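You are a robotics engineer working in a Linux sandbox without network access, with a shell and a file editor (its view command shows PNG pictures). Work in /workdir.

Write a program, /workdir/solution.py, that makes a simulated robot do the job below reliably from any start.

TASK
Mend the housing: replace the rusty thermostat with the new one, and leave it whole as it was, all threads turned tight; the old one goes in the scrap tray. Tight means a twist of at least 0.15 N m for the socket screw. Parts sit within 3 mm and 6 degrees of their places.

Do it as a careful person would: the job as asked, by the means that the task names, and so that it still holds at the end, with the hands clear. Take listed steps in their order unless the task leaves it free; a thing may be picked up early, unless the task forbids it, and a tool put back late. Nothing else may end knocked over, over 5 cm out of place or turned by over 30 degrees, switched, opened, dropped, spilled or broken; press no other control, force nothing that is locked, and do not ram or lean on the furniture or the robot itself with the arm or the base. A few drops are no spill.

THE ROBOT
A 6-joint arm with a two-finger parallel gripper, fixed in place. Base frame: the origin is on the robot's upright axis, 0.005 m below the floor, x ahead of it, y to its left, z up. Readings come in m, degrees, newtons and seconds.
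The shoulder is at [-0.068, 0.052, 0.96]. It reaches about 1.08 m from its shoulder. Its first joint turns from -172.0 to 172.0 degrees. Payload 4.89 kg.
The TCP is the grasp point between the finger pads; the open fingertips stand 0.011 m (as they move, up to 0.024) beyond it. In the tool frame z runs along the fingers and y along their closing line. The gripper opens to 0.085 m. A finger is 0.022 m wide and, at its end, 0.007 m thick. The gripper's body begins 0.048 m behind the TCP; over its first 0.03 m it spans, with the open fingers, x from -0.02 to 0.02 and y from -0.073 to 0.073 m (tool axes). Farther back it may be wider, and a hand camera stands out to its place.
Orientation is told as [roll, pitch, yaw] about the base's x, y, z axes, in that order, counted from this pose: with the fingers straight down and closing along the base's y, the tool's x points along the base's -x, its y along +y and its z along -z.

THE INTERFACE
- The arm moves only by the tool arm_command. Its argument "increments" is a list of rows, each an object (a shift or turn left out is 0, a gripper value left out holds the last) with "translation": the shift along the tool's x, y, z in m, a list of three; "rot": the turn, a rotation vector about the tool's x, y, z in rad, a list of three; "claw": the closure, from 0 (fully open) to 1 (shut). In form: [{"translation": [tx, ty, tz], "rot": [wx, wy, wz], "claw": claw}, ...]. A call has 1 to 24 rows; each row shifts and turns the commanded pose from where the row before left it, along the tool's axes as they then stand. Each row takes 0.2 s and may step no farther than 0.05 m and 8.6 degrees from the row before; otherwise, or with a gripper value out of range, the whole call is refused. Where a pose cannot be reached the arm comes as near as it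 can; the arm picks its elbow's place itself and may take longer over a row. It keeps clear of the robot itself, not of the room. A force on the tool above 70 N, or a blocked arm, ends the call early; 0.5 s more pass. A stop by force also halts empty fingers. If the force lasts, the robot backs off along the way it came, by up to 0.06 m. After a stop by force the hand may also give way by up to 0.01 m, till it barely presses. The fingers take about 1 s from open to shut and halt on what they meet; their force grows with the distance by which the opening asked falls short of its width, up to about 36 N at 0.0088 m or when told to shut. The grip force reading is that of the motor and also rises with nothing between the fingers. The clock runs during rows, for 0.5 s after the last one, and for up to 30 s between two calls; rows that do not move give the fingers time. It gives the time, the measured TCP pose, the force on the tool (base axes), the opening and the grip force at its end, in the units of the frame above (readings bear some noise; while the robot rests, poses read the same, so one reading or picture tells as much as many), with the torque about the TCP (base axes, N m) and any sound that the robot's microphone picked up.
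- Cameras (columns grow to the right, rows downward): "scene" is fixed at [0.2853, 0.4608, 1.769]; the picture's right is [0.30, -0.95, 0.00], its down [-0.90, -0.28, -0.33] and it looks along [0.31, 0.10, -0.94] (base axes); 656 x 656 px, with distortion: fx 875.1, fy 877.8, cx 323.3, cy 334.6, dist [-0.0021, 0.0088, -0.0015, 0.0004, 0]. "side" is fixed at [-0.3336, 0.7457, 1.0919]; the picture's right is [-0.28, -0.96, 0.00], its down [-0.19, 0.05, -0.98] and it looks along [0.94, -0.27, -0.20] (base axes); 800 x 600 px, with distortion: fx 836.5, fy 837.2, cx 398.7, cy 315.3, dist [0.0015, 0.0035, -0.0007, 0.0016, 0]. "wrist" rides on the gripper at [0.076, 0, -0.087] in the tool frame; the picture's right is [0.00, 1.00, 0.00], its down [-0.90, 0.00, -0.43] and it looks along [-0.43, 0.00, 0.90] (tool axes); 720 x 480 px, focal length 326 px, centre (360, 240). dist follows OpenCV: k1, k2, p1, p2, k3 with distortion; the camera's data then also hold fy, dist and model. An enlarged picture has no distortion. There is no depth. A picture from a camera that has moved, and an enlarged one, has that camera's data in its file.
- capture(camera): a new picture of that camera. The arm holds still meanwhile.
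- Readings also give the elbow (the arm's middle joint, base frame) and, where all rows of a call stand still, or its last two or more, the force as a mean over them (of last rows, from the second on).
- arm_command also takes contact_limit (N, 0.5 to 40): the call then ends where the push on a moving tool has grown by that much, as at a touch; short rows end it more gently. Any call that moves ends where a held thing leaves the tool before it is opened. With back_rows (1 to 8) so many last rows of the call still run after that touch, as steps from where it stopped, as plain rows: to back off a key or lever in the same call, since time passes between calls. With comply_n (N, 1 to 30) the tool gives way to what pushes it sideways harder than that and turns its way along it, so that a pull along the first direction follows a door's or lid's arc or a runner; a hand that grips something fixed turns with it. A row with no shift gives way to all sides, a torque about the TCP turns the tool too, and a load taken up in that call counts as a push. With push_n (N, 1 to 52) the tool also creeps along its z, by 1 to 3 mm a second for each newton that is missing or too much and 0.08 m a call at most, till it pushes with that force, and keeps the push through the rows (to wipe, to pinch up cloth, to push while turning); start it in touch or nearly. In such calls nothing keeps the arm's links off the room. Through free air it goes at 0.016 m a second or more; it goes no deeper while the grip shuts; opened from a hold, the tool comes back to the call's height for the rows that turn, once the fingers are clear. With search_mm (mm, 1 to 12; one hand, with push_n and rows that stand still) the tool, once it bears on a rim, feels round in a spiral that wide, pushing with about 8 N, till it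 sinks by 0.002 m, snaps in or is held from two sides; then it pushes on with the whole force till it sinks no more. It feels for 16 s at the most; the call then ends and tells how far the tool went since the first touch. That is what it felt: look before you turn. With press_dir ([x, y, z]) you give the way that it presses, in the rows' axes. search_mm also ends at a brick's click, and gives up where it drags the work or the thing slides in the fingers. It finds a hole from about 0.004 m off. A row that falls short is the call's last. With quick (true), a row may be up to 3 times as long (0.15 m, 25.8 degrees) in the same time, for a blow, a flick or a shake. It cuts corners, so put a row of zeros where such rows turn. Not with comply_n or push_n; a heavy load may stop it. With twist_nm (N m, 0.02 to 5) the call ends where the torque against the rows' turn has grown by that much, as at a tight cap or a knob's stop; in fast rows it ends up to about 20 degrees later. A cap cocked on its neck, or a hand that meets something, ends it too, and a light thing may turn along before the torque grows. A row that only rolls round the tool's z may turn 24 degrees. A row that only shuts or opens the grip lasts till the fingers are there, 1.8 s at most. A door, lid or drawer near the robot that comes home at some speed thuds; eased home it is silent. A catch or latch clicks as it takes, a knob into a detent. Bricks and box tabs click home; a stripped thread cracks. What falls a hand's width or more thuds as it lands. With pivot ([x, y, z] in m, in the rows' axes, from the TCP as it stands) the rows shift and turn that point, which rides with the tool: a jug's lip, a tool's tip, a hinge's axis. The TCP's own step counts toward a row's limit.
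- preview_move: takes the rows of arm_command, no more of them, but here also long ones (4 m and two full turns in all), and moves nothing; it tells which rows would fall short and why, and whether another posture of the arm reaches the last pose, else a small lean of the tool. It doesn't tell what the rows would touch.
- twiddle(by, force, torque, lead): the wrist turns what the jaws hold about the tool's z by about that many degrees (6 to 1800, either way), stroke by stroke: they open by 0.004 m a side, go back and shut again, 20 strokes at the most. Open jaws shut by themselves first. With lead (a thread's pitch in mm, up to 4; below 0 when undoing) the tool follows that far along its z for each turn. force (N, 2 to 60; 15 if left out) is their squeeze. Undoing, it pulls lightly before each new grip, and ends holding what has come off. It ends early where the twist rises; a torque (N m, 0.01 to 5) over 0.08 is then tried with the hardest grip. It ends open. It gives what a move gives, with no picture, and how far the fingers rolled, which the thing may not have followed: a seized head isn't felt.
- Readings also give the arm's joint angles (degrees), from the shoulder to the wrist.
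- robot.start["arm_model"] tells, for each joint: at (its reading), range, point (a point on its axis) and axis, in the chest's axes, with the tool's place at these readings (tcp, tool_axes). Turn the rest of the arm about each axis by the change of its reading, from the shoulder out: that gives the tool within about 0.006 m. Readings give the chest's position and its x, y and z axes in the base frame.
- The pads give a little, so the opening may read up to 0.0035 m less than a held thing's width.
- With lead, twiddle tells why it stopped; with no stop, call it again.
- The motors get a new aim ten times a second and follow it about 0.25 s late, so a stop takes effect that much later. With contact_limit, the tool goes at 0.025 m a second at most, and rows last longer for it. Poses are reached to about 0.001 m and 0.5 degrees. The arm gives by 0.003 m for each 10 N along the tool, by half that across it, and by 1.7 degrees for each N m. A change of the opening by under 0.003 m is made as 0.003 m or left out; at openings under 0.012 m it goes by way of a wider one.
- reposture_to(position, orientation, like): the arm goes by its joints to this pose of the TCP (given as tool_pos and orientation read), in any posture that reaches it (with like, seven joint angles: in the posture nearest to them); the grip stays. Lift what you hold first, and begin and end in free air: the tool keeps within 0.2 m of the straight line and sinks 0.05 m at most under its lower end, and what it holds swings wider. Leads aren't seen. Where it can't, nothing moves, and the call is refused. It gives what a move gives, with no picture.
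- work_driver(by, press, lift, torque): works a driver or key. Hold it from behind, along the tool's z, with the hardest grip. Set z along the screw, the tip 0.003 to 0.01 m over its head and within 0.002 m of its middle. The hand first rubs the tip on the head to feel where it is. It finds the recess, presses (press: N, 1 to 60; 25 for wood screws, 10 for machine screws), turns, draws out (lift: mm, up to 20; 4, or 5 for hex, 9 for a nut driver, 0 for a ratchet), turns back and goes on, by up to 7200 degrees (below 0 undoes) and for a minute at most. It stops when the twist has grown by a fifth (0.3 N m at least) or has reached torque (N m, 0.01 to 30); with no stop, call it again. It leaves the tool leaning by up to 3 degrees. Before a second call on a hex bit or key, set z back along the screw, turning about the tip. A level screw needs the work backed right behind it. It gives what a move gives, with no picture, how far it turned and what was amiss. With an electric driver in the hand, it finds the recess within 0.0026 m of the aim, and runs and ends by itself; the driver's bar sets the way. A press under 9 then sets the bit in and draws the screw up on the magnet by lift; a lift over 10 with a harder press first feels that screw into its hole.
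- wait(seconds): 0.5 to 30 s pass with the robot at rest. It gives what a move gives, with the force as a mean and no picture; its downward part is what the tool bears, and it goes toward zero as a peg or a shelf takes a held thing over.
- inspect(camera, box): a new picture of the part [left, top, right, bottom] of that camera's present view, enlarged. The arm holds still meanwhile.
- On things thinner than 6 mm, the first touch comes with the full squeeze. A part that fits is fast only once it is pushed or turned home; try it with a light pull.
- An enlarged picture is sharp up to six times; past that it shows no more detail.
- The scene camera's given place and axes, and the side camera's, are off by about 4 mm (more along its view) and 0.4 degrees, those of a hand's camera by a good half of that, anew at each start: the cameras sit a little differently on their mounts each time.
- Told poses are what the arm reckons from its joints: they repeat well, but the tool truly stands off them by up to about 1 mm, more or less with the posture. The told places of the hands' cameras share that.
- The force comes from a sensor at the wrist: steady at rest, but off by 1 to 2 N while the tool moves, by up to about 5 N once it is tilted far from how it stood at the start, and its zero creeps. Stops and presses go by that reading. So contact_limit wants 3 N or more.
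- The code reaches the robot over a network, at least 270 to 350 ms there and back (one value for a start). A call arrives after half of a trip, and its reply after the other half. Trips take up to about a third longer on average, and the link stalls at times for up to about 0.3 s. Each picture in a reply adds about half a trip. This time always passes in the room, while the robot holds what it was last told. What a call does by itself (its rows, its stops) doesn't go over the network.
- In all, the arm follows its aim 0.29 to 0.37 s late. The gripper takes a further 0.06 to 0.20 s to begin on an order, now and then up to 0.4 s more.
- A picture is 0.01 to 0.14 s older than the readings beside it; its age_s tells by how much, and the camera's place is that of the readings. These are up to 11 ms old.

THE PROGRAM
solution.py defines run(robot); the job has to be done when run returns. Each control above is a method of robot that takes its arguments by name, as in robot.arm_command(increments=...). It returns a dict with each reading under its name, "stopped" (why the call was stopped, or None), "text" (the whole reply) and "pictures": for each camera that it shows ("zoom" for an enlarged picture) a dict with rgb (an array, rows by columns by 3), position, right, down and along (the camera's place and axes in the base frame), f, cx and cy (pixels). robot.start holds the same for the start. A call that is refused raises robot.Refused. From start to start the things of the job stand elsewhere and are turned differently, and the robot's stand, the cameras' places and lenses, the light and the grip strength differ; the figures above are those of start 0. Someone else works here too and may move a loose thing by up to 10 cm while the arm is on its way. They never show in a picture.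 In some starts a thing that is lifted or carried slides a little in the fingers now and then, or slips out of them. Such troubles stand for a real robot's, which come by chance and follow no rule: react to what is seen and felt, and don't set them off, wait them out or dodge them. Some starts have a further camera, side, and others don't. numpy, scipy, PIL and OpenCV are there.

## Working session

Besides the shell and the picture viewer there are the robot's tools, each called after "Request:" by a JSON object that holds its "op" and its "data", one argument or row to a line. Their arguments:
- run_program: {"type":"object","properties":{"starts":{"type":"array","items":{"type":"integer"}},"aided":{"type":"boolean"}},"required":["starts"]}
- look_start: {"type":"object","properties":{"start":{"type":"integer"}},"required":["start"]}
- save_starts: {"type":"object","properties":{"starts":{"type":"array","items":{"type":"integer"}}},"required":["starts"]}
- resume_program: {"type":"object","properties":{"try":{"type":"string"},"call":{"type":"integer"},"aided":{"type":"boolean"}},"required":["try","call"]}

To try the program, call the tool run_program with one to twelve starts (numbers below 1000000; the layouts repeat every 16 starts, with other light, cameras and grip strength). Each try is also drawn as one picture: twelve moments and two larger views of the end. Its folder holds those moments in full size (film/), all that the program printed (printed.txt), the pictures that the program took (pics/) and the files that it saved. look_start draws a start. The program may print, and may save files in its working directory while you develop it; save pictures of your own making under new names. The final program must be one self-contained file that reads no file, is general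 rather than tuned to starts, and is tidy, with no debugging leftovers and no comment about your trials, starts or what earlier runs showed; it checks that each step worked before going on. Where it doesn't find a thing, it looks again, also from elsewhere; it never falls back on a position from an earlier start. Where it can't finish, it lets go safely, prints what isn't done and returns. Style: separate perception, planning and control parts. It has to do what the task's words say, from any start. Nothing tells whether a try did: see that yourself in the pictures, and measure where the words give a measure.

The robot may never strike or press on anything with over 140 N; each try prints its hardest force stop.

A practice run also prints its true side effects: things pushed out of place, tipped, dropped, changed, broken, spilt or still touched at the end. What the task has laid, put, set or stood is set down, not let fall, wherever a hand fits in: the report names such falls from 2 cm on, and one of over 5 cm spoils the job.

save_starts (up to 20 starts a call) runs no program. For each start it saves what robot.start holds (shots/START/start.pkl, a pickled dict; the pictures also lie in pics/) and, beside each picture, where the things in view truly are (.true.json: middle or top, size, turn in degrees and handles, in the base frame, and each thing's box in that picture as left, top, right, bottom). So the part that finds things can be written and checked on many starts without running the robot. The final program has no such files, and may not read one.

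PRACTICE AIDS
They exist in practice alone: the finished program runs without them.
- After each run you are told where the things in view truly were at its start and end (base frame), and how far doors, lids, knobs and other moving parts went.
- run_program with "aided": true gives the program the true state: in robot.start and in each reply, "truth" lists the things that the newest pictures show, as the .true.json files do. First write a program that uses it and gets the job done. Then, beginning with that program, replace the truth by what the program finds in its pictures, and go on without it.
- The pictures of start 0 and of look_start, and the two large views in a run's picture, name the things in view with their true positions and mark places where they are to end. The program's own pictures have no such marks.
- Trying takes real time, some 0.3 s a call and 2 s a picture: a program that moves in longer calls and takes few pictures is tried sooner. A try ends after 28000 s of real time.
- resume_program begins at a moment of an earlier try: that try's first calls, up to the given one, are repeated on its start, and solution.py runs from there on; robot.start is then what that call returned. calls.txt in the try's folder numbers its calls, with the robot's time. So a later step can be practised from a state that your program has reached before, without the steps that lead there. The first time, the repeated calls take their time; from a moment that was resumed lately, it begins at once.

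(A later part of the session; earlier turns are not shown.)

View /workdir/pics/m.png

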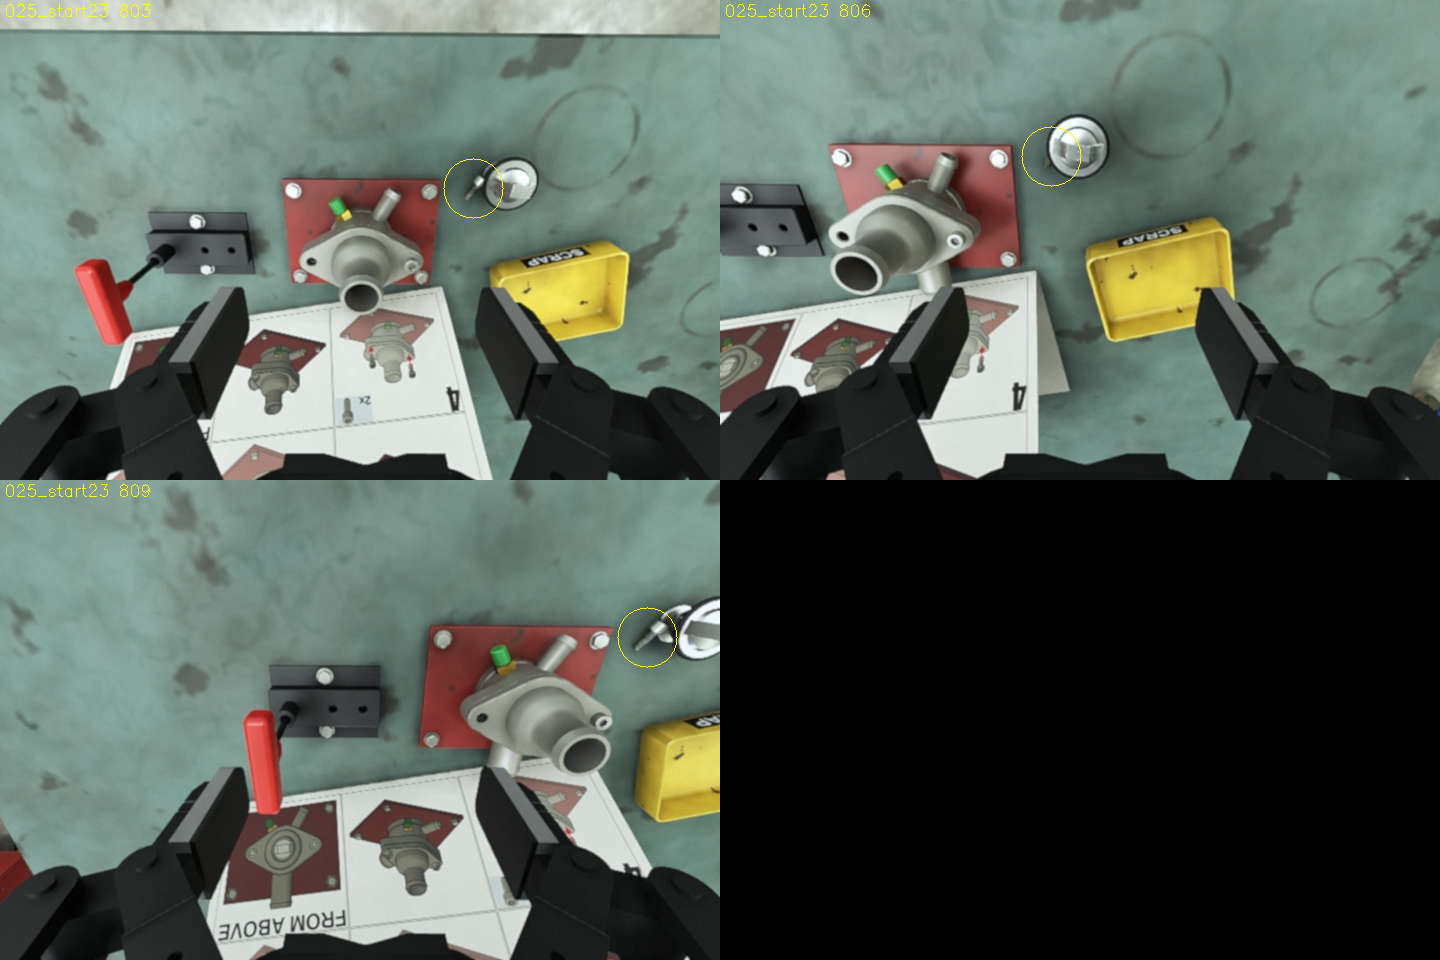

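```bash
cd /workdir && wc -l src/* && cat src/00_head.py && cat src/40_job.py
```

```text
  188 src/00_head.py
  524 src/10_perception.py
  227 src/20_planning.py
  147 src/30_control.py
  643 src/40_job.py
 1729 total
"""Replace the rusty thermostat in the housing with the new one.

Lengths are in metres and angles in degrees.  The housing frame lies on the bench under the
middle of the housing; its x axis runs through both screws toward the stand of the hex key.
"""
import contextlib
import itertools
from collections import namedtuple

import cv2
import numpy as np
from scipy.ndimage import map_coordinates
from scipy.optimize import least_squares
from scipy.spatial import ConvexHull
from scipy.spatial.transform import Rotation

# ======================================================================================
# Shapes of the parts and of the hand
# ======================================================================================

UP = np.array([0.0, 0.0, 1.0])

PLATE_HALF = (0.085, 0.065)
PLATE_EDGE_Z = 0.0065
PLATE_TOP = 0.008
PLATE_BOLTS = [(x, y, 0.009) for x in (-0.073, 0.073) for y in (-0.053, 0.053)]
BOLT_RADIUS = 0.00815

STAND_MIDDLE = (0.185, 0.015, 0.0025)
STAND_HALF = (0.054, 0.0402)
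STAND_BOLTS = [(0.185, -0.015, 0.005), (0.185, 0.045, 0.005)]
STAND_TOP = 0.018
STAND_HOLES = {1: (0.177, 0.015, 0.004), -1: (0.147, 0.015, 0.004)}

KEY_SLEEVE = (0.219, 0.015)
SLEEVE_TOP = 0.045
KEY_LENGTH = 0.110
HANDLE_HALF = (0.0399, 0.00895, 0.0101)
HANDLE_ROUNDING = 0.0054

SCREW_SPACING = 0.048
SCREW_SEAT = 0.051
SCREW_HEAD = 0.013
SCREW_LENGTH = 0.028
SOCKET_DEPTH = 0.005
THREAD_PITCH = 0.00125
THREAD_LENGTH = 0.007

EAVES = 0.047
OUTLET_SEAT = 0.058
OUTLET_HEIGHT = 0.072
OUTLET_FLANGE = 0.013
OUTLET_BORE = 0.0139
OUTLET_NECK = 0.034

THERMOSTAT_SEAT = 0.024
THERMOSTAT_HEIGHT = 0.0566
THERMOSTAT_DISC = (0.02413, 0.0335)
THERMOSTAT_SEAL = (0.0275, 0.032)
BRIDGE_WIDTH = 0.012

TRAY_HALF = (0.070, 0.055)
TRAY_RIM = 0.034
TRAY_FLOOR = 0.004

FULL_OPENING = 0.0852
FINGERTIP = 0.024


class Pose:
    """A rigid frame; calling it takes points from that frame to its parent's."""

    def __init__(self, position=(0, 0, 0), rotation=np.eye(3)):
        self.position = np.array(position, float)
        self.rotation = np.array(rotation, float)

    @classmethod
    def upright(cls, position, yaw):
        return cls(position, Rotation.from_euler("z", yaw, degrees=True).as_matrix())

    @classmethod
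    def nudge(cls, shift=(0, 0, 0), turn=(0, 0, 0)):
        return cls(shift, Rotation.from_rotvec(turn, degrees=True).as_matrix())

    def __call__(self, points):
        return np.asarray(points, float) @ self.rotation.T + self.position

    def __matmul__(self, other):
        return Pose(self(other.position), self.rotation @ other.rotation)

    def local(self, points):
        return (np.asarray(points, float) - self.position) @ self.rotation

    def inverse(self):
        return Pose(self.local((0, 0, 0)), self.rotation.T)

    def shifted(self, by):
        return Pose(self.position + by, self.rotation)

    @property
    def yaw(self):
        return float(np.degrees(np.arctan2(self.rotation[1, 0], self.rotation[0, 0])))

    @property
    def tilt(self):
        return float(np.degrees(np.arccos(np.clip(self.rotation[2, 2], -1, 1))))

    @property
    def turn(self):
        return Rotation.from_matrix(self.rotation).as_rotvec(degrees=True)


def wrapped(angle, period=360.0):
    return (angle + period / 2) % period - period / 2


def drum(*profile, middle=(0, 0)):
    """A convex solid that is round about an upright; its profile is given as pairs of height and radius."""
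    return ConvexHull([(middle[0] + radius * np.cos(angle), middle[1] + radius * np.sin(angle), z)
                       for z, radius in profile for angle in np.radians(np.arange(0, 360, 15))])


def block(*profile, middle=(0, 0)):
    """A convex solid of level rectangles, each given by its height and its half sides."""
    return ConvexHull([(middle[0] + i * x, middle[1] + j * y, z) for z, x, y in profile for i in (1, -1) for j in (1, -1)])


def corners_of(solids):
    return np.concatenate([solid.points for solid in solids])


def flange(low, high):
    ears = [drum((low, 0.012), (high, 0.012), middle=(x, 0)) for x in (SCREW_SPACING, -SCREW_SPACING)]
    return ConvexHull(corners_of([drum((low, 0.036), (high, 0.036)), *ears]))


def pipe(bearing, length, radius):
    along = block((0.028 - radius, length / 2, radius), (0.028 + radius, length / 2, radius), middle=(length / 2, 0))
    return ConvexHull(Pose.upright((0, 0, 0), bearing)(along.points))


# A body is made of convex solids.  Its rims are the level circles (x, z, radius) that show on it.
# Let go at a tilt of less than steady, it stands; else it comes to rest at a tilt of toppled.
Body = namedtuple("Body", "solids height rims steady toppled is_round")

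SCREW_BODY = Body(
    [drum((0, 0.003), (0.0012, 0.004), (0.02, 0.004)), drum((0.02, 0.0065), (0.0272, 0.0065), (0.028, 0.0058))],
    SCREW_LENGTH, [(0, 0.028, 0.0034), (0, 0.0276, 0.0062), (0, 0.02, 0.0065), (0, 0, 0.003)], 10, 81, True)
THERMOSTAT_BODY = Body(
    [drum((0, 0.017), (0.002, 0.017)), drum((0.011, 0.0115), (0.029, 0.0115)),
     drum((0.029, 0.026), (0.0305, 0.0275), (0.0325, 0.0275), (0.034, 0.026)),
     block((0.034, 0.0225, 0.006), (THERMOSTAT_HEIGHT, 0.009, 0.006))],
    THERMOSTAT_HEIGHT, [(0, 0.034, 0.0241), (0, 0.029, 0.0241)], 22, 71, False)
KEY_BODY = Body(
    [drum((0, 0.0032), (0.072, 0.0032)), drum((0.072, 0.006), (0.09, 0.009)),
     block((0.09, 0.0365, 0.0055), (0.0935, *HANDLE_HALF[:2]), (0.1065, *HANDLE_HALF[:2]), (0.11, 0.0365, 0.0055))],
    KEY_LENGTH, [], 1, 90, False)
OUTLET_BODY = Body(
    [flange(0, 0.013), drum((0.013, 0.031), (0.024, 0.027), (0.036, 0.016)),
     drum((0.036, 0.016), (0.066, 0.0178), (OUTLET_HEIGHT, 0.016))],
    OUTLET_HEIGHT, [(0, OUTLET_HEIGHT, OUTLET_BORE)] + [(x, z, 0.005) for x in (0.048, -0.048) for z in (0, 0.013)],
    35, 108, False)

FIXED_SOLIDS = [block((0, *PLATE_HALF), (PLATE_TOP, *PLATE_HALF)), drum((0, 0.033), (0.048, 0.033)), flange(0.048, OUTLET_SEAT),
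                pipe(90, 0.09, 0.016), pipe(-60, 0.06, 0.008), pipe(-120, 0.068, 0.008),
                block((0, *STAND_HALF), (0.003, *STAND_HALF), middle=STAND_MIDDLE),
                block((0, 0.054, 0.02), (STAND_TOP, 0.054, 0.02), middle=STAND_MIDDLE),
                drum((0, 0.008), (SLEEVE_TOP, 0.008), middle=KEY_SLEEVE),
                *(drum((0, 0.007), (bolt[2] + 0.004, 0.007), middle=bolt) for bolt in PLATE_BOLTS + STAND_BOLTS)]
TRAY_SOLIDS = [block((0, *TRAY_HALF), (TRAY_FLOOR, *TRAY_HALF)),
               *(block((0, 0.004, 0.055), (TRAY_RIM, 0.004, 0.055), middle=(x, 0)) for x in (0.067, -0.067)),
               *(block((0, 0.07, 0.004), (TRAY_RIM, 0.07, 0.004), middle=(0, y)) for y in (0.052, -0.052))]
LEAFLET_FOOT = 0.07
LEAFLET_SOLIDS = [block((0, 0.6, 0.2), (rise + 0.01, 0.6, 0.2), middle=(0, 0.2 + rise)) for rise in np.arange(0, 0.27, 0.01)]


class Trouble(Exception):
    """A step that could not be done."""


class Dropped(Trouble):
    """A held part has left the fingers."""


class OutOfReach(Trouble):
    """The arm fell short of a pose."""


# ======================================================================================
# The job
# ======================================================================================

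def first_found(find, views):
    return next(filter(None, map(find, views)), None)


class Job:
    def __init__(self, robot):
        self.arm = Arm(robot)
        self.housing = None
        self.places = {}
        self.tray = None
        self.loose = {}
        self.rounds = []
        self.carried = None
        self.held = None
        self.hints = []
        self.misses = []

    def at(self, x, y, z, yaw=0.0):
        """An upright pose, given in the housing frame."""
        return self.housing @ Pose.upright((x, y, z), yaw)

    def height(self, pose):
        return pose.position[2] - self.housing.position[2]

    def raised(self, pose, height):
        return pose.shifted((height - self.height(pose)) * UP)

    def terrain(self, without, leaflet=LEAFLET_FOOT):
        """The map of the bench, less one part."""
        things = {part.name: (self.places[part.name], part.body.solids) for part in PARTS if self.places.get(part.name)}
        for part in (part for part in PARTS if part.name in self.loose):
            things[part.name] = (self.loose[part.name], part.body.solids + [drum((0, 0.023), (part.body.height, 0.023))])
        things.update(housing=(self.housing, FIXED_SOLIDS), tray=(self.tray, TRAY_SOLIDS),
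                      leaflet=(self.at(0, leaflet, 0), LEAFLET_SOLIDS))
        return Terrain(self.housing, [thing for name, thing in things.items() if name != without.name])

    def cross(self, goal, opening=None):
        """Rise clear of everything on the bench and go over a pose of the empty hand."""
        arm = self.arm
        if self.height(arm.aim) < TRAVEL_HEIGHT - 0.003:
            arm.move(self.raised(arm.aim, TRAVEL_HEIGHT), stride=0.02)
        arm.move(self.raised(goal, max(TRAVEL_HEIGHT, self.height(goal))), opening=opening)

    def within_reach(self, goal):
        return self.arm.can_reach(*(self.raised(pose, TRAVEL_HEIGHT) for pose in (self.arm.aim, goal)), goal)

    def go_to_look(self, goal):
        """Take the open hand to a pose, or as far toward it as the arm reaches."""
        for _ in range(12):
            with contextlib.suppress(OutOfReach):
                if self.within_reach(goal):
                    return self.cross(goal, FULL_OPENING)
            goal = goal.shifted(-0.03 * goal.position * (1, 1, 0))

    def travel(self, goal, opening=None):
        self.cross(goal, opening)
        if self.height(self.arm.aim) > self.height(goal) + 0.001:
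            self.arm.move(goal, stride=0.02)

    def look_at(self, part, pose, margin=0.008):
        eye = pose.local((self.arm.pose @ self.arm.mount).position)
        points = pose(points_of(part.edges(eye)))
        return self.arm.look(np.concatenate([points + margin * way for way in (*np.eye(3), *-np.eye(3))]))

    # ---- finding things ----

    def first_views(self):
        """Pictures of the room, from where the arm stands and then from over the bench."""
        arm = self.arm
        view = arm.look_from_above()
        yield view
        x, y, z = view.on_level(view.centre, arm.pose.position[2] + 0.06)
        for turn in (0, 25, -25, 50, -50):
            arm.move(Pose.upright(z * UP, np.degrees(np.arctan2(y, x)) + turn) @ Pose((0.6, 0, 0)))
            yield arm.look()
            yield arm.look_from_above()

    def bench_views(self):
        """Pictures of the bench from the hand camera, each from another place."""
        for x, y, z in ((0, -0.08, 0.26), (-0.15, -0.04, 0.23), (0.15, -0.04, 0.23), (0.16, -0.14, 0.2), (-0.2, -0.12, 0.2)):
            self.go_to_look(self.at(x, y, z, 90))
            yield self.arm.look()

    def seek(self, name, find, views=None):
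        pose = first_found(find, views or self.bench_views())
        if pose is None:
            raise Trouble(f"the {name} was not found")
        return pose

    def survey(self):
        """Find the housing's frame: roughly, then from close by on several sides, and its height by touch."""
        arm = self.arm
        self.housing = self.seek("housing", find_housing, self.first_views())
        self.housing = self.seek("housing", find_housing)
        sightings = []
        for place, edges in (((-0.03, 0, 0.175, 180), HOUSING_EDGES), ((0, 0, 0.18, 90), HOUSING_EDGES),
                             ((0.16, 0.015, 0.175, 90), STAND_EDGES), ((0.03, 0, 0.175, 0), HOUSING_EDGES)):
            arm.move(self.at(*place))
            sightings.append((arm.look(self.housing(points_of(edges))), edges))
        fit, arm.mount_error = calibrate(sightings, self.housing)
        self.housing = fit.pose
        if fit.support < 0.6:
            raise Trouble("the housing was not made out")
        fit, arm.mount_error = calibrate(sightings, self.housing.shifted(self.screw_lift(-1) * UP), level_known=True)
        self.housing = fit.pose
        self.places = {KEY.name: self.at(*KEY_SLEEVE, STAND_TOP), OUTLET.name: self.at(0, 0, OUTLET_SEAT),
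                       OLD.name: self.at(0, 0, THERMOSTAT_SEAT),
                       **{screw.name: self.screw_place(side) for side, screw in SCREWS.items()}}

    def find_standing(self, part, view, frame, half=(0.45, 0.3)):
        return find_outlet(view, frame, half) if part is OUTLET else find_thermostat(view, frame, half, rusty=part is OLD)

    def is_loose(self, part):
        place = self.places.get(part.name)
        return part in (NEW, OUTLET) and (place is None or self.height(place) < 0.001)

    def look_round(self):
        """Picture the bench from three places, and note where the loose things stand; gives the views."""
        def tray_in(view):
            return find_tray(view, self.housing.position[2])

        views = list(itertools.islice(self.bench_views(), 3))
        self.tray = first_found(tray_in, views) or self.tray or self.seek("tray", tray_in)
        self.loose = {}
        for part in filter(self.is_loose, PARTS):
            place = first_found(lambda view: self.find_standing(part, view, self.housing), views)
            if place:
                self.loose[part.name] = self.raised(place, 0)
        return views

    def look_closer(self, part, rough):
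        """The pose of a thermostat or of the outlet that stands near a place, or None."""
        rough = Pose(rough.position, self.housing.rotation)
        self.go_to_look(self.raised(rough @ Pose.upright((0, 0.03, 0), 90), TRAVEL_HEIGHT))
        view = self.arm.look(rough(points_of(rectangle(0.03 * UP, (part.radius + 0.02,) * 2, "light", 0))))
        return self.find_standing(part, view, rough, (0.06, 0.06))

    def ready_place(self, part, pose):
        """The place of a part if it stands upright where its usual grip has room, else None."""
        if pose.tilt > 8:
            return None
        place = Pose.upright(pose(0.8 * part.body.height * UP) - 0.8 * part.body.height * UP, pose.yaw)
        place = self.raised(place, 0) if self.height(place) < 0.002 else place
        turns = range(0, 180, 15) if part.body.is_round else [0]
        terrain, points = self.terrain_about(part, pose), part.grip(hand_points(part.opening))
        for margin, turn in itertools.product((0.01, 0.004, 0.001), turns):
            turned = facing(place @ Pose.upright((0, 0, 0), turn), self.housing.yaw + 90 - part.grip.yaw)
            if terrain.headroom(turned(points), margin) > 0.001 and self.within_reach(turned @ part.grip):
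                return turned
        return None

    def seen_at(self, part, place):
        """Where the hand camera shows a part that should be at a place, or None if it is not there."""
        fit = check_place(self.look_at(part, place), part.edges, place)
        note("SEEN", part.name, place.local(fit.pose.position) * 1000, round(fit.pose.yaw - place.yaw, 1), round(fit.support, 2))
< truncated lines 355-516 >
... = part.body.height / 2 * UP
        twins = [self.loose.get(other.name) or self.places.get(other.name)
                 for other in PARTS if other.body is part.body and other.name != part.name]
        twins += [self.at(0, 0, OUTLET_SEAT - OUTLET_FLANGE)] * (part is OUTLET)
        recent, older = (changed_places(self.rounds[k], views, self.housing, part.body.height) for k in (-1, 0))
        tried, fits = [], []
        for point in recent[:2] + [hint(middle) for hint in self.hints] + recent[2:] + older:
            if all(np.linalg.norm(point - other) > 0.012 for other in tried):
                tried.append(point)
                fit = find_body(self.close_views(part, point), part.body, point, self.housing.position[2] + np.array([0, PLATE_TOP]))
                note("FOUND", part.name, self.housing.local(point) * 1000, self.housing.local(fit.pose(middle)) * 1000, round(fit.pose.tilt), round(fit.support, 2))
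                sunk = self.housing.local(fit.pose(corners_of(part.body.solids)))[:, 2].min() < -0.005
                if not sunk and all(np.linalg.norm(fit.pose(middle) - twin(middle)) > 0.007 for twin in twins if twin):
                    fits.append(fit)
                    if fit.support > 0.43:
                        break
        fits = [fit for fit in fits if fit.support > 0.33]
        if not fits:
            raise Trouble(f"the {part.name} was not found")
        pose = max(fits, key=lambda fit: fit.support).pose
        return (part in (OUTLET, OLD, NEW) and pose.tilt < 8 and self.look_closer(part, pose)) or pose

    def is_untried(self, hand):
        changes = [miss.inverse() @ hand for miss in self.misses]
        return all(np.linalg.norm(change.position) > 0.01 or change.tilt + abs(wrapped(change.yaw, 180)) > 15 for change in changes)

    def reach_in(self, hand, opening):
        """Feel along the fingers toward a pose of the hand, and end just clear of whatever they meet."""
        arm, back = self.arm, hand.rotation[:, 2]
        self.travel(hand @ STAND_OFF, opening)
        if not arm.feel(hand.position + 0.008 * back - arm.aim.position, stride=0.003):
            arm.feel(-0.009 * back)
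        arm.follow([Step(arm.aim.shifted(0.001 * back))])

    def nudge(self, part, pose):
        """Push a part that cannot be pinched where it lies a little way into the open."""
        for hand, shift in nudges(part, pose, self.terrain_about(part, pose)):
            if self.is_untried(hand) and self.within_reach(hand @ STAND_OFF):
                note("NUDGE", shift @ self.housing.rotation * 1000, round(hand.tilt), round(hand.yaw - self.housing.yaw))
                self.misses.append(hand)
                self.reach_in(hand, 0)
                self.arm.feel(shift, limit=6)
                return self.arm.move(self.arm.aim @ STAND_OFF, stride=0.008)
        raise OutOfReach(f"the {part.name} lies where the hand cannot get at it")

    def pick_up(self, part, pose):
        """Pinch a part that lies at a pose and lift it; tells whether it is held."""
        arm = self.arm
        choices = pinch_choices(part, pose, self.terrain_about(part, pose))
        for choice in choices:
            hand = pose @ choice.grip
            if self.is_untried(hand) and self.within_reach(hand @ STAND_OFF):
                note("PINCH", choice.width, choice.grip.position * 1000, round(choice.grip.tilt), "hand", round(hand.tilt), round(hand.yaw - self.housing.yaw), len(choices), [c is choice for c in choices].index(True))
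                self.reach_in(hand, choice.opening)
                arm.set_fingers(0)
                if arm.holds(choice):
                    self.hold(choice, pose)
                    self.lift(STAND_OFF.position[2], hand.rotation[:, 2])
                    return True
                self.misses.append(hand)
                arm.set_fingers(choice.opening)
                arm.move(hand @ STAND_OFF, stride=0.008)
                return False
        self.nudge(part, pose)
        return False

    def stand_up(self):
        """Set the held part down where it can be found and taken in the usual way."""
        part = self.carried
        if part.body is KEY_BODY and can_stand(part, self.held):
            self.set_down(self.housing((*KEY_SLEEVE, STAND_TOP)), SLEEVE_TOP - STAND_TOP, snug=True)
        else:
            self.set_down(free_place(self.terrain(part), [(0, 0, 0)], 0.11, self.arm.pose.position).position, 0.005)
        self.places[part.name] = None

    def locate(self, part):
        """Search the bench for a part, and stand it up if it has fallen; gives its place."""
        self.places[part.name] = None
        for attempt in range(8):
            views = self.look_round()
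            pose = self.loose.get(part.name)
            if pose:
                pose = self.look_closer(part, pose)
                if not pose and attempt == 0:
                    continue
            pose = self.raised(pose, 0) if pose else self.search(part, views)
            place = pose if part is OLD and self.is_scrapped(pose) else self.ready_place(part, pose)
            if place:
                return place
            self.hints = [pose]
            if self.pick_up(part, pose):
                self.stand_up()
        raise Trouble(f"the {part.name} could not be stood up")

    def free_hand(self, trouble):
        """After a mishap, put down whatever the hand still holds."""
        if self.carried and not isinstance(trouble, Dropped) and self.arm.opening > 0.004:
            self.carried = self.carried._replace(width=self.arm.opening)
            with contextlib.suppress(Trouble):
                self.lift(0.02)
                self.stand_up()
        if self.carried:
            self.let_go()

    def persist(self, step):
        """Repeat a step till it tells that it has worked."""
        if not self.carried:
            self.rounds = self.rounds[:1] + [self.look_round()]
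        failure = Trouble("it failed again and again")
        for _ in range(5):
            try:
                if step():
                    return
            except Trouble as trouble:
                note("TROUBLE", trouble)
                failure = trouble
                self.free_hand(trouble)
        raise failure

    # ---- the key ----

    def turn_key(self):
        """Swing the key's handle round in its sleeve, away from the holes that take the screws."""
        place = self.at(*KEY_SLEEVE, STAND_TOP, 90)
        self.take(KEY)
        self.arm.move(place @ KEY.grip)
        self.release(place)
        return True

    def return_key(self, yaw=0.0):
        if not self.carried:
            self.take(KEY)
        self.put(self.at(*KEY_SLEEVE, STAND_TOP, yaw), SLEEVE_TOP - STAND_TOP)
        return True

    def key_over(self, side, lift):
        """Hold the key over a screw; where it has slid askew in the fingers, grip it anew in its sleeve."""
        for last in (False, False, True):
            if not self.carried:
                self.take(KEY)
                self.lift(SLEEVE_TOP - STAND_TOP)
            self.hover(self.at(side * SCREW_SPACING, 0, SCREW_SEAT + SCREW_LENGTH + lift + 0.005, 90))
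            if last or (self.held.tilt < 3 and abs(self.held.position[0]) < 0.006):
                return
            self.return_key(90)

    def tighten(self, side):
        """Draw a screw up with the key, and prove the twist with the key still in the socket."""
        arm = self.arm
        self.key_over(side, 0)
        arm.drive(by=360, press=10, lift=5, torque=0.5)
        key = arm.pose @ self.held
        seated = abs(self.height(key) - (SCREW_SEAT + SCREW_LENGTH - SOCKET_DEPTH)) < 0.002
        tight = seated and arm.wring(self.at(side * SCREW_SPACING, 0, 0), -30, 0.22)
        note("TIGHT", side, round(self.height(key) * 1000, 1), tight, arm.twist)
        if tight:
            arm.follow([Step(arm.aim @ Pose.upright((0, 0, 0), 4))])
        self.lift(0.01)
        return tight

    def crack(self, side):
        """Start a screw that is too tight for the fingers."""
        self.key_over(side, 0)
        self.arm.drive(by=-90, press=10, lift=5, torque=2)
        self.lift(0.01)
        return self.return_key(90)

    # ---- the screws ----

    def screw_place(self, side, lift=0.0):
        return self.at(side * SCREW_SPACING, 0, SCREW_SEAT + lift, 90 + 90 * side)

    def screw_lift(self, side):
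        """Feel with the shut fingers how far a screw stands above its seat."""
        arm = self.arm
        touch = self.screw_place(side).shifted((SCREW_LENGTH + FINGERTIP) * UP)
        above = touch.shifted(0.014 * UP)
        if np.linalg.norm(touch.local(arm.aim.position)[:2]) < 0.005:
            arm.move(above, stride=0.01)
        else:
            self.travel(above, 0)
        arm.set_fingers(0)
        if not arm.feel(-0.024 * UP):
            raise Trouble("no screw was felt where there should be one")
        lift = self.height(arm.pose) - self.height(touch)
        arm.move(arm.aim.shifted(0.007 * UP))
        note("LIFT", side, round(lift * 1000, 2))
        return lift

    def straddle(self, middle, way):
        """Bring the open fingers down beside a screw head from just above it, ready for a stroke."""
        arm = self.arm
        arm.move(self.raised(middle @ Pose.upright((0, 0, 0), -way * SWING), self.height(arm.aim)), opening=SCREW.opening)
        if arm.feel((self.height(middle) - self.height(arm.aim)) * UP, stride=0.002):
            raise Trouble("the fingers met something at a screw")

    def strokes(self, middle, way, count, **options):
        turn, back = stroke_steps(middle, way, **options)
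        if self.arm.follow(count * (turn + back)):
            raise Trouble("the hand was stopped while turning a screw")

    def unscrew(self, side):
        """Turn a screw out with the fingers; tells whether it has come free and is held."""
        arm = self.arm
        lift = self.screw_lift(side)
        middle = self.screw_place(side) @ SCREW.grip
        self.straddle(middle, 1)
        self.strokes(middle, 1, 2, squeeze=SCREW.width)
        self.strokes(middle, 1, int((THREAD_LENGTH - lift) / STROKE_LEAD) - 1)
        middle = middle.shifted(0.006 * UP)
        turn, back = stroke_steps(middle, 1, 0.0013)
        arm.move(turn[0].pose)
        for _ in range(14):
            arm.follow(turn)
            if not arm.feel(0.004 * UP) and arm.holds(SCREW):
                arm.set_fingers(0)
                self.hold(SCREWS[side], self.screw_place(side, THREAD_LENGTH))
                return True
            arm.follow(turn[-1:] + back)
        return False

    def remove_screw(self, side):
        screw = SCREWS[side]
        place = self.places[screw.name] = self.places[screw.name] or self.locate(screw)
        if np.linalg.norm(self.screw_place(side, THREAD_LENGTH / 2).local(place.position)) > THREAD_LENGTH:
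            self.take(screw)
        elif not self.unscrew(side):
            if self.screw_lift(side) < THREAD_PITCH:
                self.persist(lambda: self.crack(side))
            return False
        self.lift(0.014)
        self.put(self.at(*STAND_HOLES[side]), STAND_TOP - STAND_HOLES[side][2])
        return True

    def insert_screw(self, side):
        self.take(SCREWS[side])
        self.lift(0.018)
        self.put(self.screw_place(side, THREAD_LENGTH), OUTLET_FLANGE)
        return True

    def run_down(self, side):
        """Turn a screw in with the fingers till its head is down."""
        middle, lift = self.screw_place(side) @ SCREW.grip, THREAD_LENGTH
        for _ in range(4):
            self.straddle(middle.shifted(0.001 * UP), -1)
            self.strokes(middle.shifted(0.001 * UP), -1, 4, pull=-0.001)
            self.strokes(middle, -1, int(lift / STROKE_LEAD))
            lift = self.screw_lift(side)
            if lift < 0.0008:
                return
        raise Trouble("a screw did not run down its thread")

    # ---- the outlet and the thermostats ----

    def remove_outlet(self):
        self.take(OUTLET)
        self.lift(0.024)
        self.put(free_place(self.terrain(OUTLET), points_of(FLANGE_EDGES), 0.035, self.housing.position), 0.008, snug=False)
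        return True

    def is_scrapped(self, pose):
        x, y, z = self.tray.local(pose(THERMOSTAT_HEIGHT / 2 * UP))
        return abs(x) < TRAY_HALF[0] - 0.015 and abs(y) < TRAY_HALF[1] - 0.015 and z < TRAY_RIM + 0.006

    def scrap_old(self):
        self.places[OLD.name] = self.places[OLD.name] or self.locate(OLD)
        if not self.is_scrapped(self.places[OLD.name]):
            self.take(OLD)
            self.lift(0.039)
            self.set_down(self.tray((0, 0, TRAY_FLOOR)) * (0.99, 0.99, 1), TRAY_RIM)
            self.look_round()
            if not self.is_scrapped(self.places[OLD.name]):
                self.places[OLD.name] = None
        return self.places[OLD.name] is not None

    def seat(self, part, height, depth):
        self.take(part)
        self.lift(0.01)
        place = facing(self.at(0, 0, height), (self.arm.pose @ self.held).yaw)
        self.put(place, depth)
        return self.sits(part, place)

    def withdraw(self):
        if self.housing:
            self.cross(self.at(0, -0.1, 0.26, 90), FULL_OPENING)

    def plan(self):
        def again(step, *details):
            return lambda: self.persist(lambda: step(*details))

        return [
            ("find the housing", self.survey),
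            ("turn the key aside", again(self.turn_key)),
            ("take the right screw out", again(self.remove_screw, 1)),
            ("take the left screw out", again(self.remove_screw, -1)),
            ("lift the outlet off", again(self.remove_outlet)),
            ("scrap the rusty thermostat", again(self.scrap_old)),
            ("seat the new thermostat", again(self.seat, NEW, THERMOSTAT_SEAT, 0.039)),
            ("put the outlet back", again(self.seat, OUTLET, OUTLET_SEAT, 0.024)),
            ("put the left screw in", again(self.insert_screw, -1)),
            ("run the left screw down", lambda: self.run_down(-1)),
            ("put the right screw in", again(self.insert_screw, 1)),
            ("run the right screw down", lambda: self.run_down(1)),
            ("tighten the left screw", again(self.tighten, -1)),
            ("tighten the right screw", again(self.tighten, 1)),
            ("put the key back", again(self.return_key)),
            ("take the hand away", self.withdraw),
        ]


def run(robot):
    job = Job(robot)
    steps = job.plan()
    for index, (_, step) in enumerate(steps):
        try:
            step()
        except (Trouble, robot.Refused) as trouble:
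            print(f"Stopped: {trouble}.  Not done: {'; '.join(name for name, _ in steps[index:])}.")
            with contextlib.suppress(Trouble, robot.Refused):
                job.free_hand(trouble)
                job.withdraw()
            return
    print("Done.")
```

```bash
cd /workdir && sed -n 160,335p src/40_job.py
```

```text
        return fit.pose if fit.support > 0.4 else None

    # ---- taking and putting ----

    def take(self, part):
        """Grip a part, wherever it has got to."""
        arm = self.arm
        sink = part.body.height - part.grip.position[2] + FINGERTIP + 0.007
        place = self.places.get(part.name)
        for _ in range(5):
            place = place or self.locate(part)
            loose = self.height(place) < 0.001
            self.travel(place.shifted(sink * UP) @ part.grip, part.opening)
            seen = self.seen_at(part, place)
            if loose and (seen is None or np.linalg.norm(place.local(seen.position)[:2]) > 0.002):
                place = seen and self.raised(seen, 0)
                continue
            if not arm.feel(-sink * UP, stride=0.002):
                arm.set_fingers(0)
                if arm.holds(part):
                    return self.hold(part, place)
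                arm.set_fingers(part.opening)
            place, self.hints = None, [place]
        raise Trouble(f"the {part.name} could not be gripped")

    def hold(self, part, place):
        """Note that a part has been gripped at a place."""
        self.carried, self.held = part, part.grip.inverse()
        self.places[part.name], self.hints = None, [place]

    def lift(self, depth, way=UP):
        """Draw the held part out of its seat."""
        goal = self.arm.aim.position + depth * way
        for _ in range(3):
            if not self.arm.feel(goal - self.arm.aim.position, limit=10, stride=0.003):
                return
        raise Trouble(f"the {self.carried.name} is stuck")

    def check_grip(self):
        """See how the held part sits in the fingers; gives how far its foot has slid."""
        part, first = self.carried, self.held
        if not self.arm.holds(part):
            raise Trouble(f"the {part.name} is no longer held as it was")
        for _ in range(5 if part.edges else 0):
            before = self.held
            fit = fit_held(self.look_at(part, self.arm.pose @ before, 0.012), part.edges, before)
            note("HELD", part.name, (part.grip @ fit.pose).position * 1000, (part.grip @ fit.pose).turn, round(fit.support, 2))
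            if fit.support > 0.4:
                self.held = fit.pose
            if np.linalg.norm(self.held.position - before.position) < 0.004 and (before.inverse() @ self.held).tilt < 4:
                break
        return np.linalg.norm(self.held.position - first.position)

    def hand_for(self, place):
        """The pose of the hand that brings the held part to a place.  A screw is left leaning."""
        hand = place @ self.held.inverse()
        if self.carried in SCREWS.values():
            hand = place.shifted(place.position - place(self.held.position))
        return hand

    def hover(self, place):
        """Bring the held part to a place in free air."""
        arm, part = self.arm, self.carried
        self.hints = self.hints[:1] + [place]
        corners = corners_of(part.body.solids)
        points = np.concatenate([hand_points(part.width), self.held(corners), self.held(corners * (0.5, 0.5, 1))])
        routes = low_routes(self.terrain(part), arm.aim, self.hand_for(place), arm.bearing, points,
                            gap=min(0.006 + 0.22 * part.body.height, 0.022))
        route = next((route for route in routes if arm.can_reach(*route)), None)
        if route is None:
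            raise OutOfReach(f"the {part.name} cannot be brought to its place")
        arm.move(*route, stride=0.026)
        self.check_grip()
        for _ in range(3):
            arm.move(self.hand_for(place), stride=0.015)
            if self.check_grip() < 0.0008:
                break

    def lower(self, place, snug):
        """Let the held part down by feel; tells whether it came to rest at the height of the place."""
        arm = self.arm

        def left():
            return self.height(arm.pose @ self.held) - self.height(place)

        touched = left() > 0.011 and arm.feel((0.009 - left()) * UP, stride=0.0015)
        lean = (arm.pose @ self.held).rotation[:, 2] * (1, 1, 0)
        if self.carried in SCREWS.values() and left() < 0.011 and np.linalg.norm(lean) > 0.05:
            arm.feel(-0.022 * lean - 0.002 * UP, limit=15, stride=0.0005)
            touched = False
        touched = touched or arm.feel(-(left() + 0.007) * UP)
        note("LOWER", self.carried.name, touched, round(left() * 1000, 1))
        if snug and touched and left() > 0.0015:
            arm.ease_in()
            note("EASED", round(left() * 1000, 1))
        if snug and not self.carried.edges:
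            return touched and left() < 0.012 and arm.is_fenced_in()
        return touched and -0.008 < left() < (0.0025 if snug else 0.012)

    def release(self, place):
        self.arm.set_fingers(self.carried.opening)
        self.places[self.carried.name] = place
        self.loose.pop(self.carried.name, None)
        self.carried = None

    def let_go(self):
        """Open the fingers, after setting down whatever is still between them."""
        arm = self.arm
        arm.set_fingers(0)
        if arm.opening > 0.004:
            with contextlib.suppress(Dropped):
                arm.feel(-self.height(arm.aim) * UP, stride=0.003)
        self.carried = self.carried._replace(opening=min(max(self.carried.opening, arm.opening + 0.01), FULL_OPENING))
        self.release(None)

    def set_down(self, spot, depth, snug=False):
        """Put the held part on a spot, as upright as the arm can."""
        part = self.carried
        terrain, points = self.terrain(part), hand_points(part.opening)
        for place in landings(part, self.held, spot):
            hand = self.hand_for(place)
            if terrain.headroom(hand(points), 0.004) > -0.002 and self.within_reach(hand):
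                return self.put(place, depth, snug)
        raise OutOfReach(f"the {part.name} cannot be brought to its place")

    def put(self, place, depth, snug=True):
        """Set the held part down in a seat that is so deep."""
        doubt = 0.0012 if self.carried.edges else 0.004
        for x, y in ((0, 0), (0, 0), (1, 0), (-1, 0), (0, 1), (0, -1)):
            self.hover(place.shifted(self.housing.rotation @ (doubt * x, doubt * y, depth + 0.007)))
            if self.lower(place, snug):
                return self.release(place)
            self.lift(0.006)
        raise Trouble(f"the {self.carried.name} did not go down to its place")

    def sits(self, part, place):
        """Look whether a part that has just been put down is true in its seat."""
        self.arm.move(self.arm.aim.shifted(0.04 * UP), stride=0.015)
        self.arm.move(place.shifted(0.05 * UP) @ part.grip, opening=FULL_OPENING, stride=0.002)
        seen = self.seen_at(part, place)
        self.places[part.name] = seen and self.raised(seen, self.height(place))
        return (seen is not None and np.linalg.norm(place.local(seen.position)[:2]) < 0.002
                and np.radians(abs(wrapped(seen.yaw - place.yaw))) * part.radius < 0.0016)

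    # ---- parts that have fallen ----

    def terrain_about(self, part, pose):
        """The map of the bench round a fallen part, which must lie in front of the leaflet."""
        return self.terrain(part, max(LEAFLET_FOOT, self.housing.local(pose(corners_of(part.body.solids)))[:, 1].max() + 0.03))

    def close_views(self, part, point):
        """Enlarged pictures of a place from several sides."""
        views = []
        for yaw, back in ((-10, 0.09), (50, 0.09), (90, -0.04), (130, 0.09), (190, 0.09)):
            goal = self.raised(Pose.upright(point, self.housing.yaw + yaw), 0) @ Pose((-back, 0, 0))
            self.go_to_look(goal.shifted(max(TRAVEL_HEIGHT, self.housing.local(goal.position)[1] + 0.04) * UP))
            views.append(self.arm.look(point + (part.body.height + 0.01) * np.concatenate([np.eye(3), -np.eye(3)])))
        return views

    def search(self, part, views):
        """Find a part however it lies: where the views show a change on the bench, or where it has lately been."""
        middle = part.body.height / 2 * UP
        twins = [self.loose.get(other.name) or self.places.get(other.name)
                 for other in PARTS if other.body is part.body and other.name != part.name]
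        twins += [self.at(0, 0, OUTLET_SEAT - OUTLET_FLANGE)] * (part is OUTLET)
        recent, older = (changed_places(self.rounds[k], views, self.housing, part.body.height) for k in (-1, 0))
        tried, fits = [], []
        for point in recent[:2] + [hint(middle) for hint in self.hints] + recent[2:] + older:
            if all(np.linalg.norm(point - other) > 0.012 for other in tried):
                tried.append(point)
                fit = find_body(self.close_views(part, point), part.body, point, self.housing.position[2] + np.array([0, PLATE_TOP]))
                note("FOUND", part.name, self.housing.local(point) * 1000, self.housing.local(fit.pose(middle)) * 1000, round(fit.pose.tilt), round(fit.support, 2))
                sunk = self.housing.local(fit.pose(corners_of(part.body.solids)))[:, 2].min() < -0.005
                if not sunk and all(np.linalg.norm(fit.pose(middle) - twin(middle)) > 0.007 for twin in twins if twin):
                    fits.append(fit)
                    if fit.support > 0.43:
```

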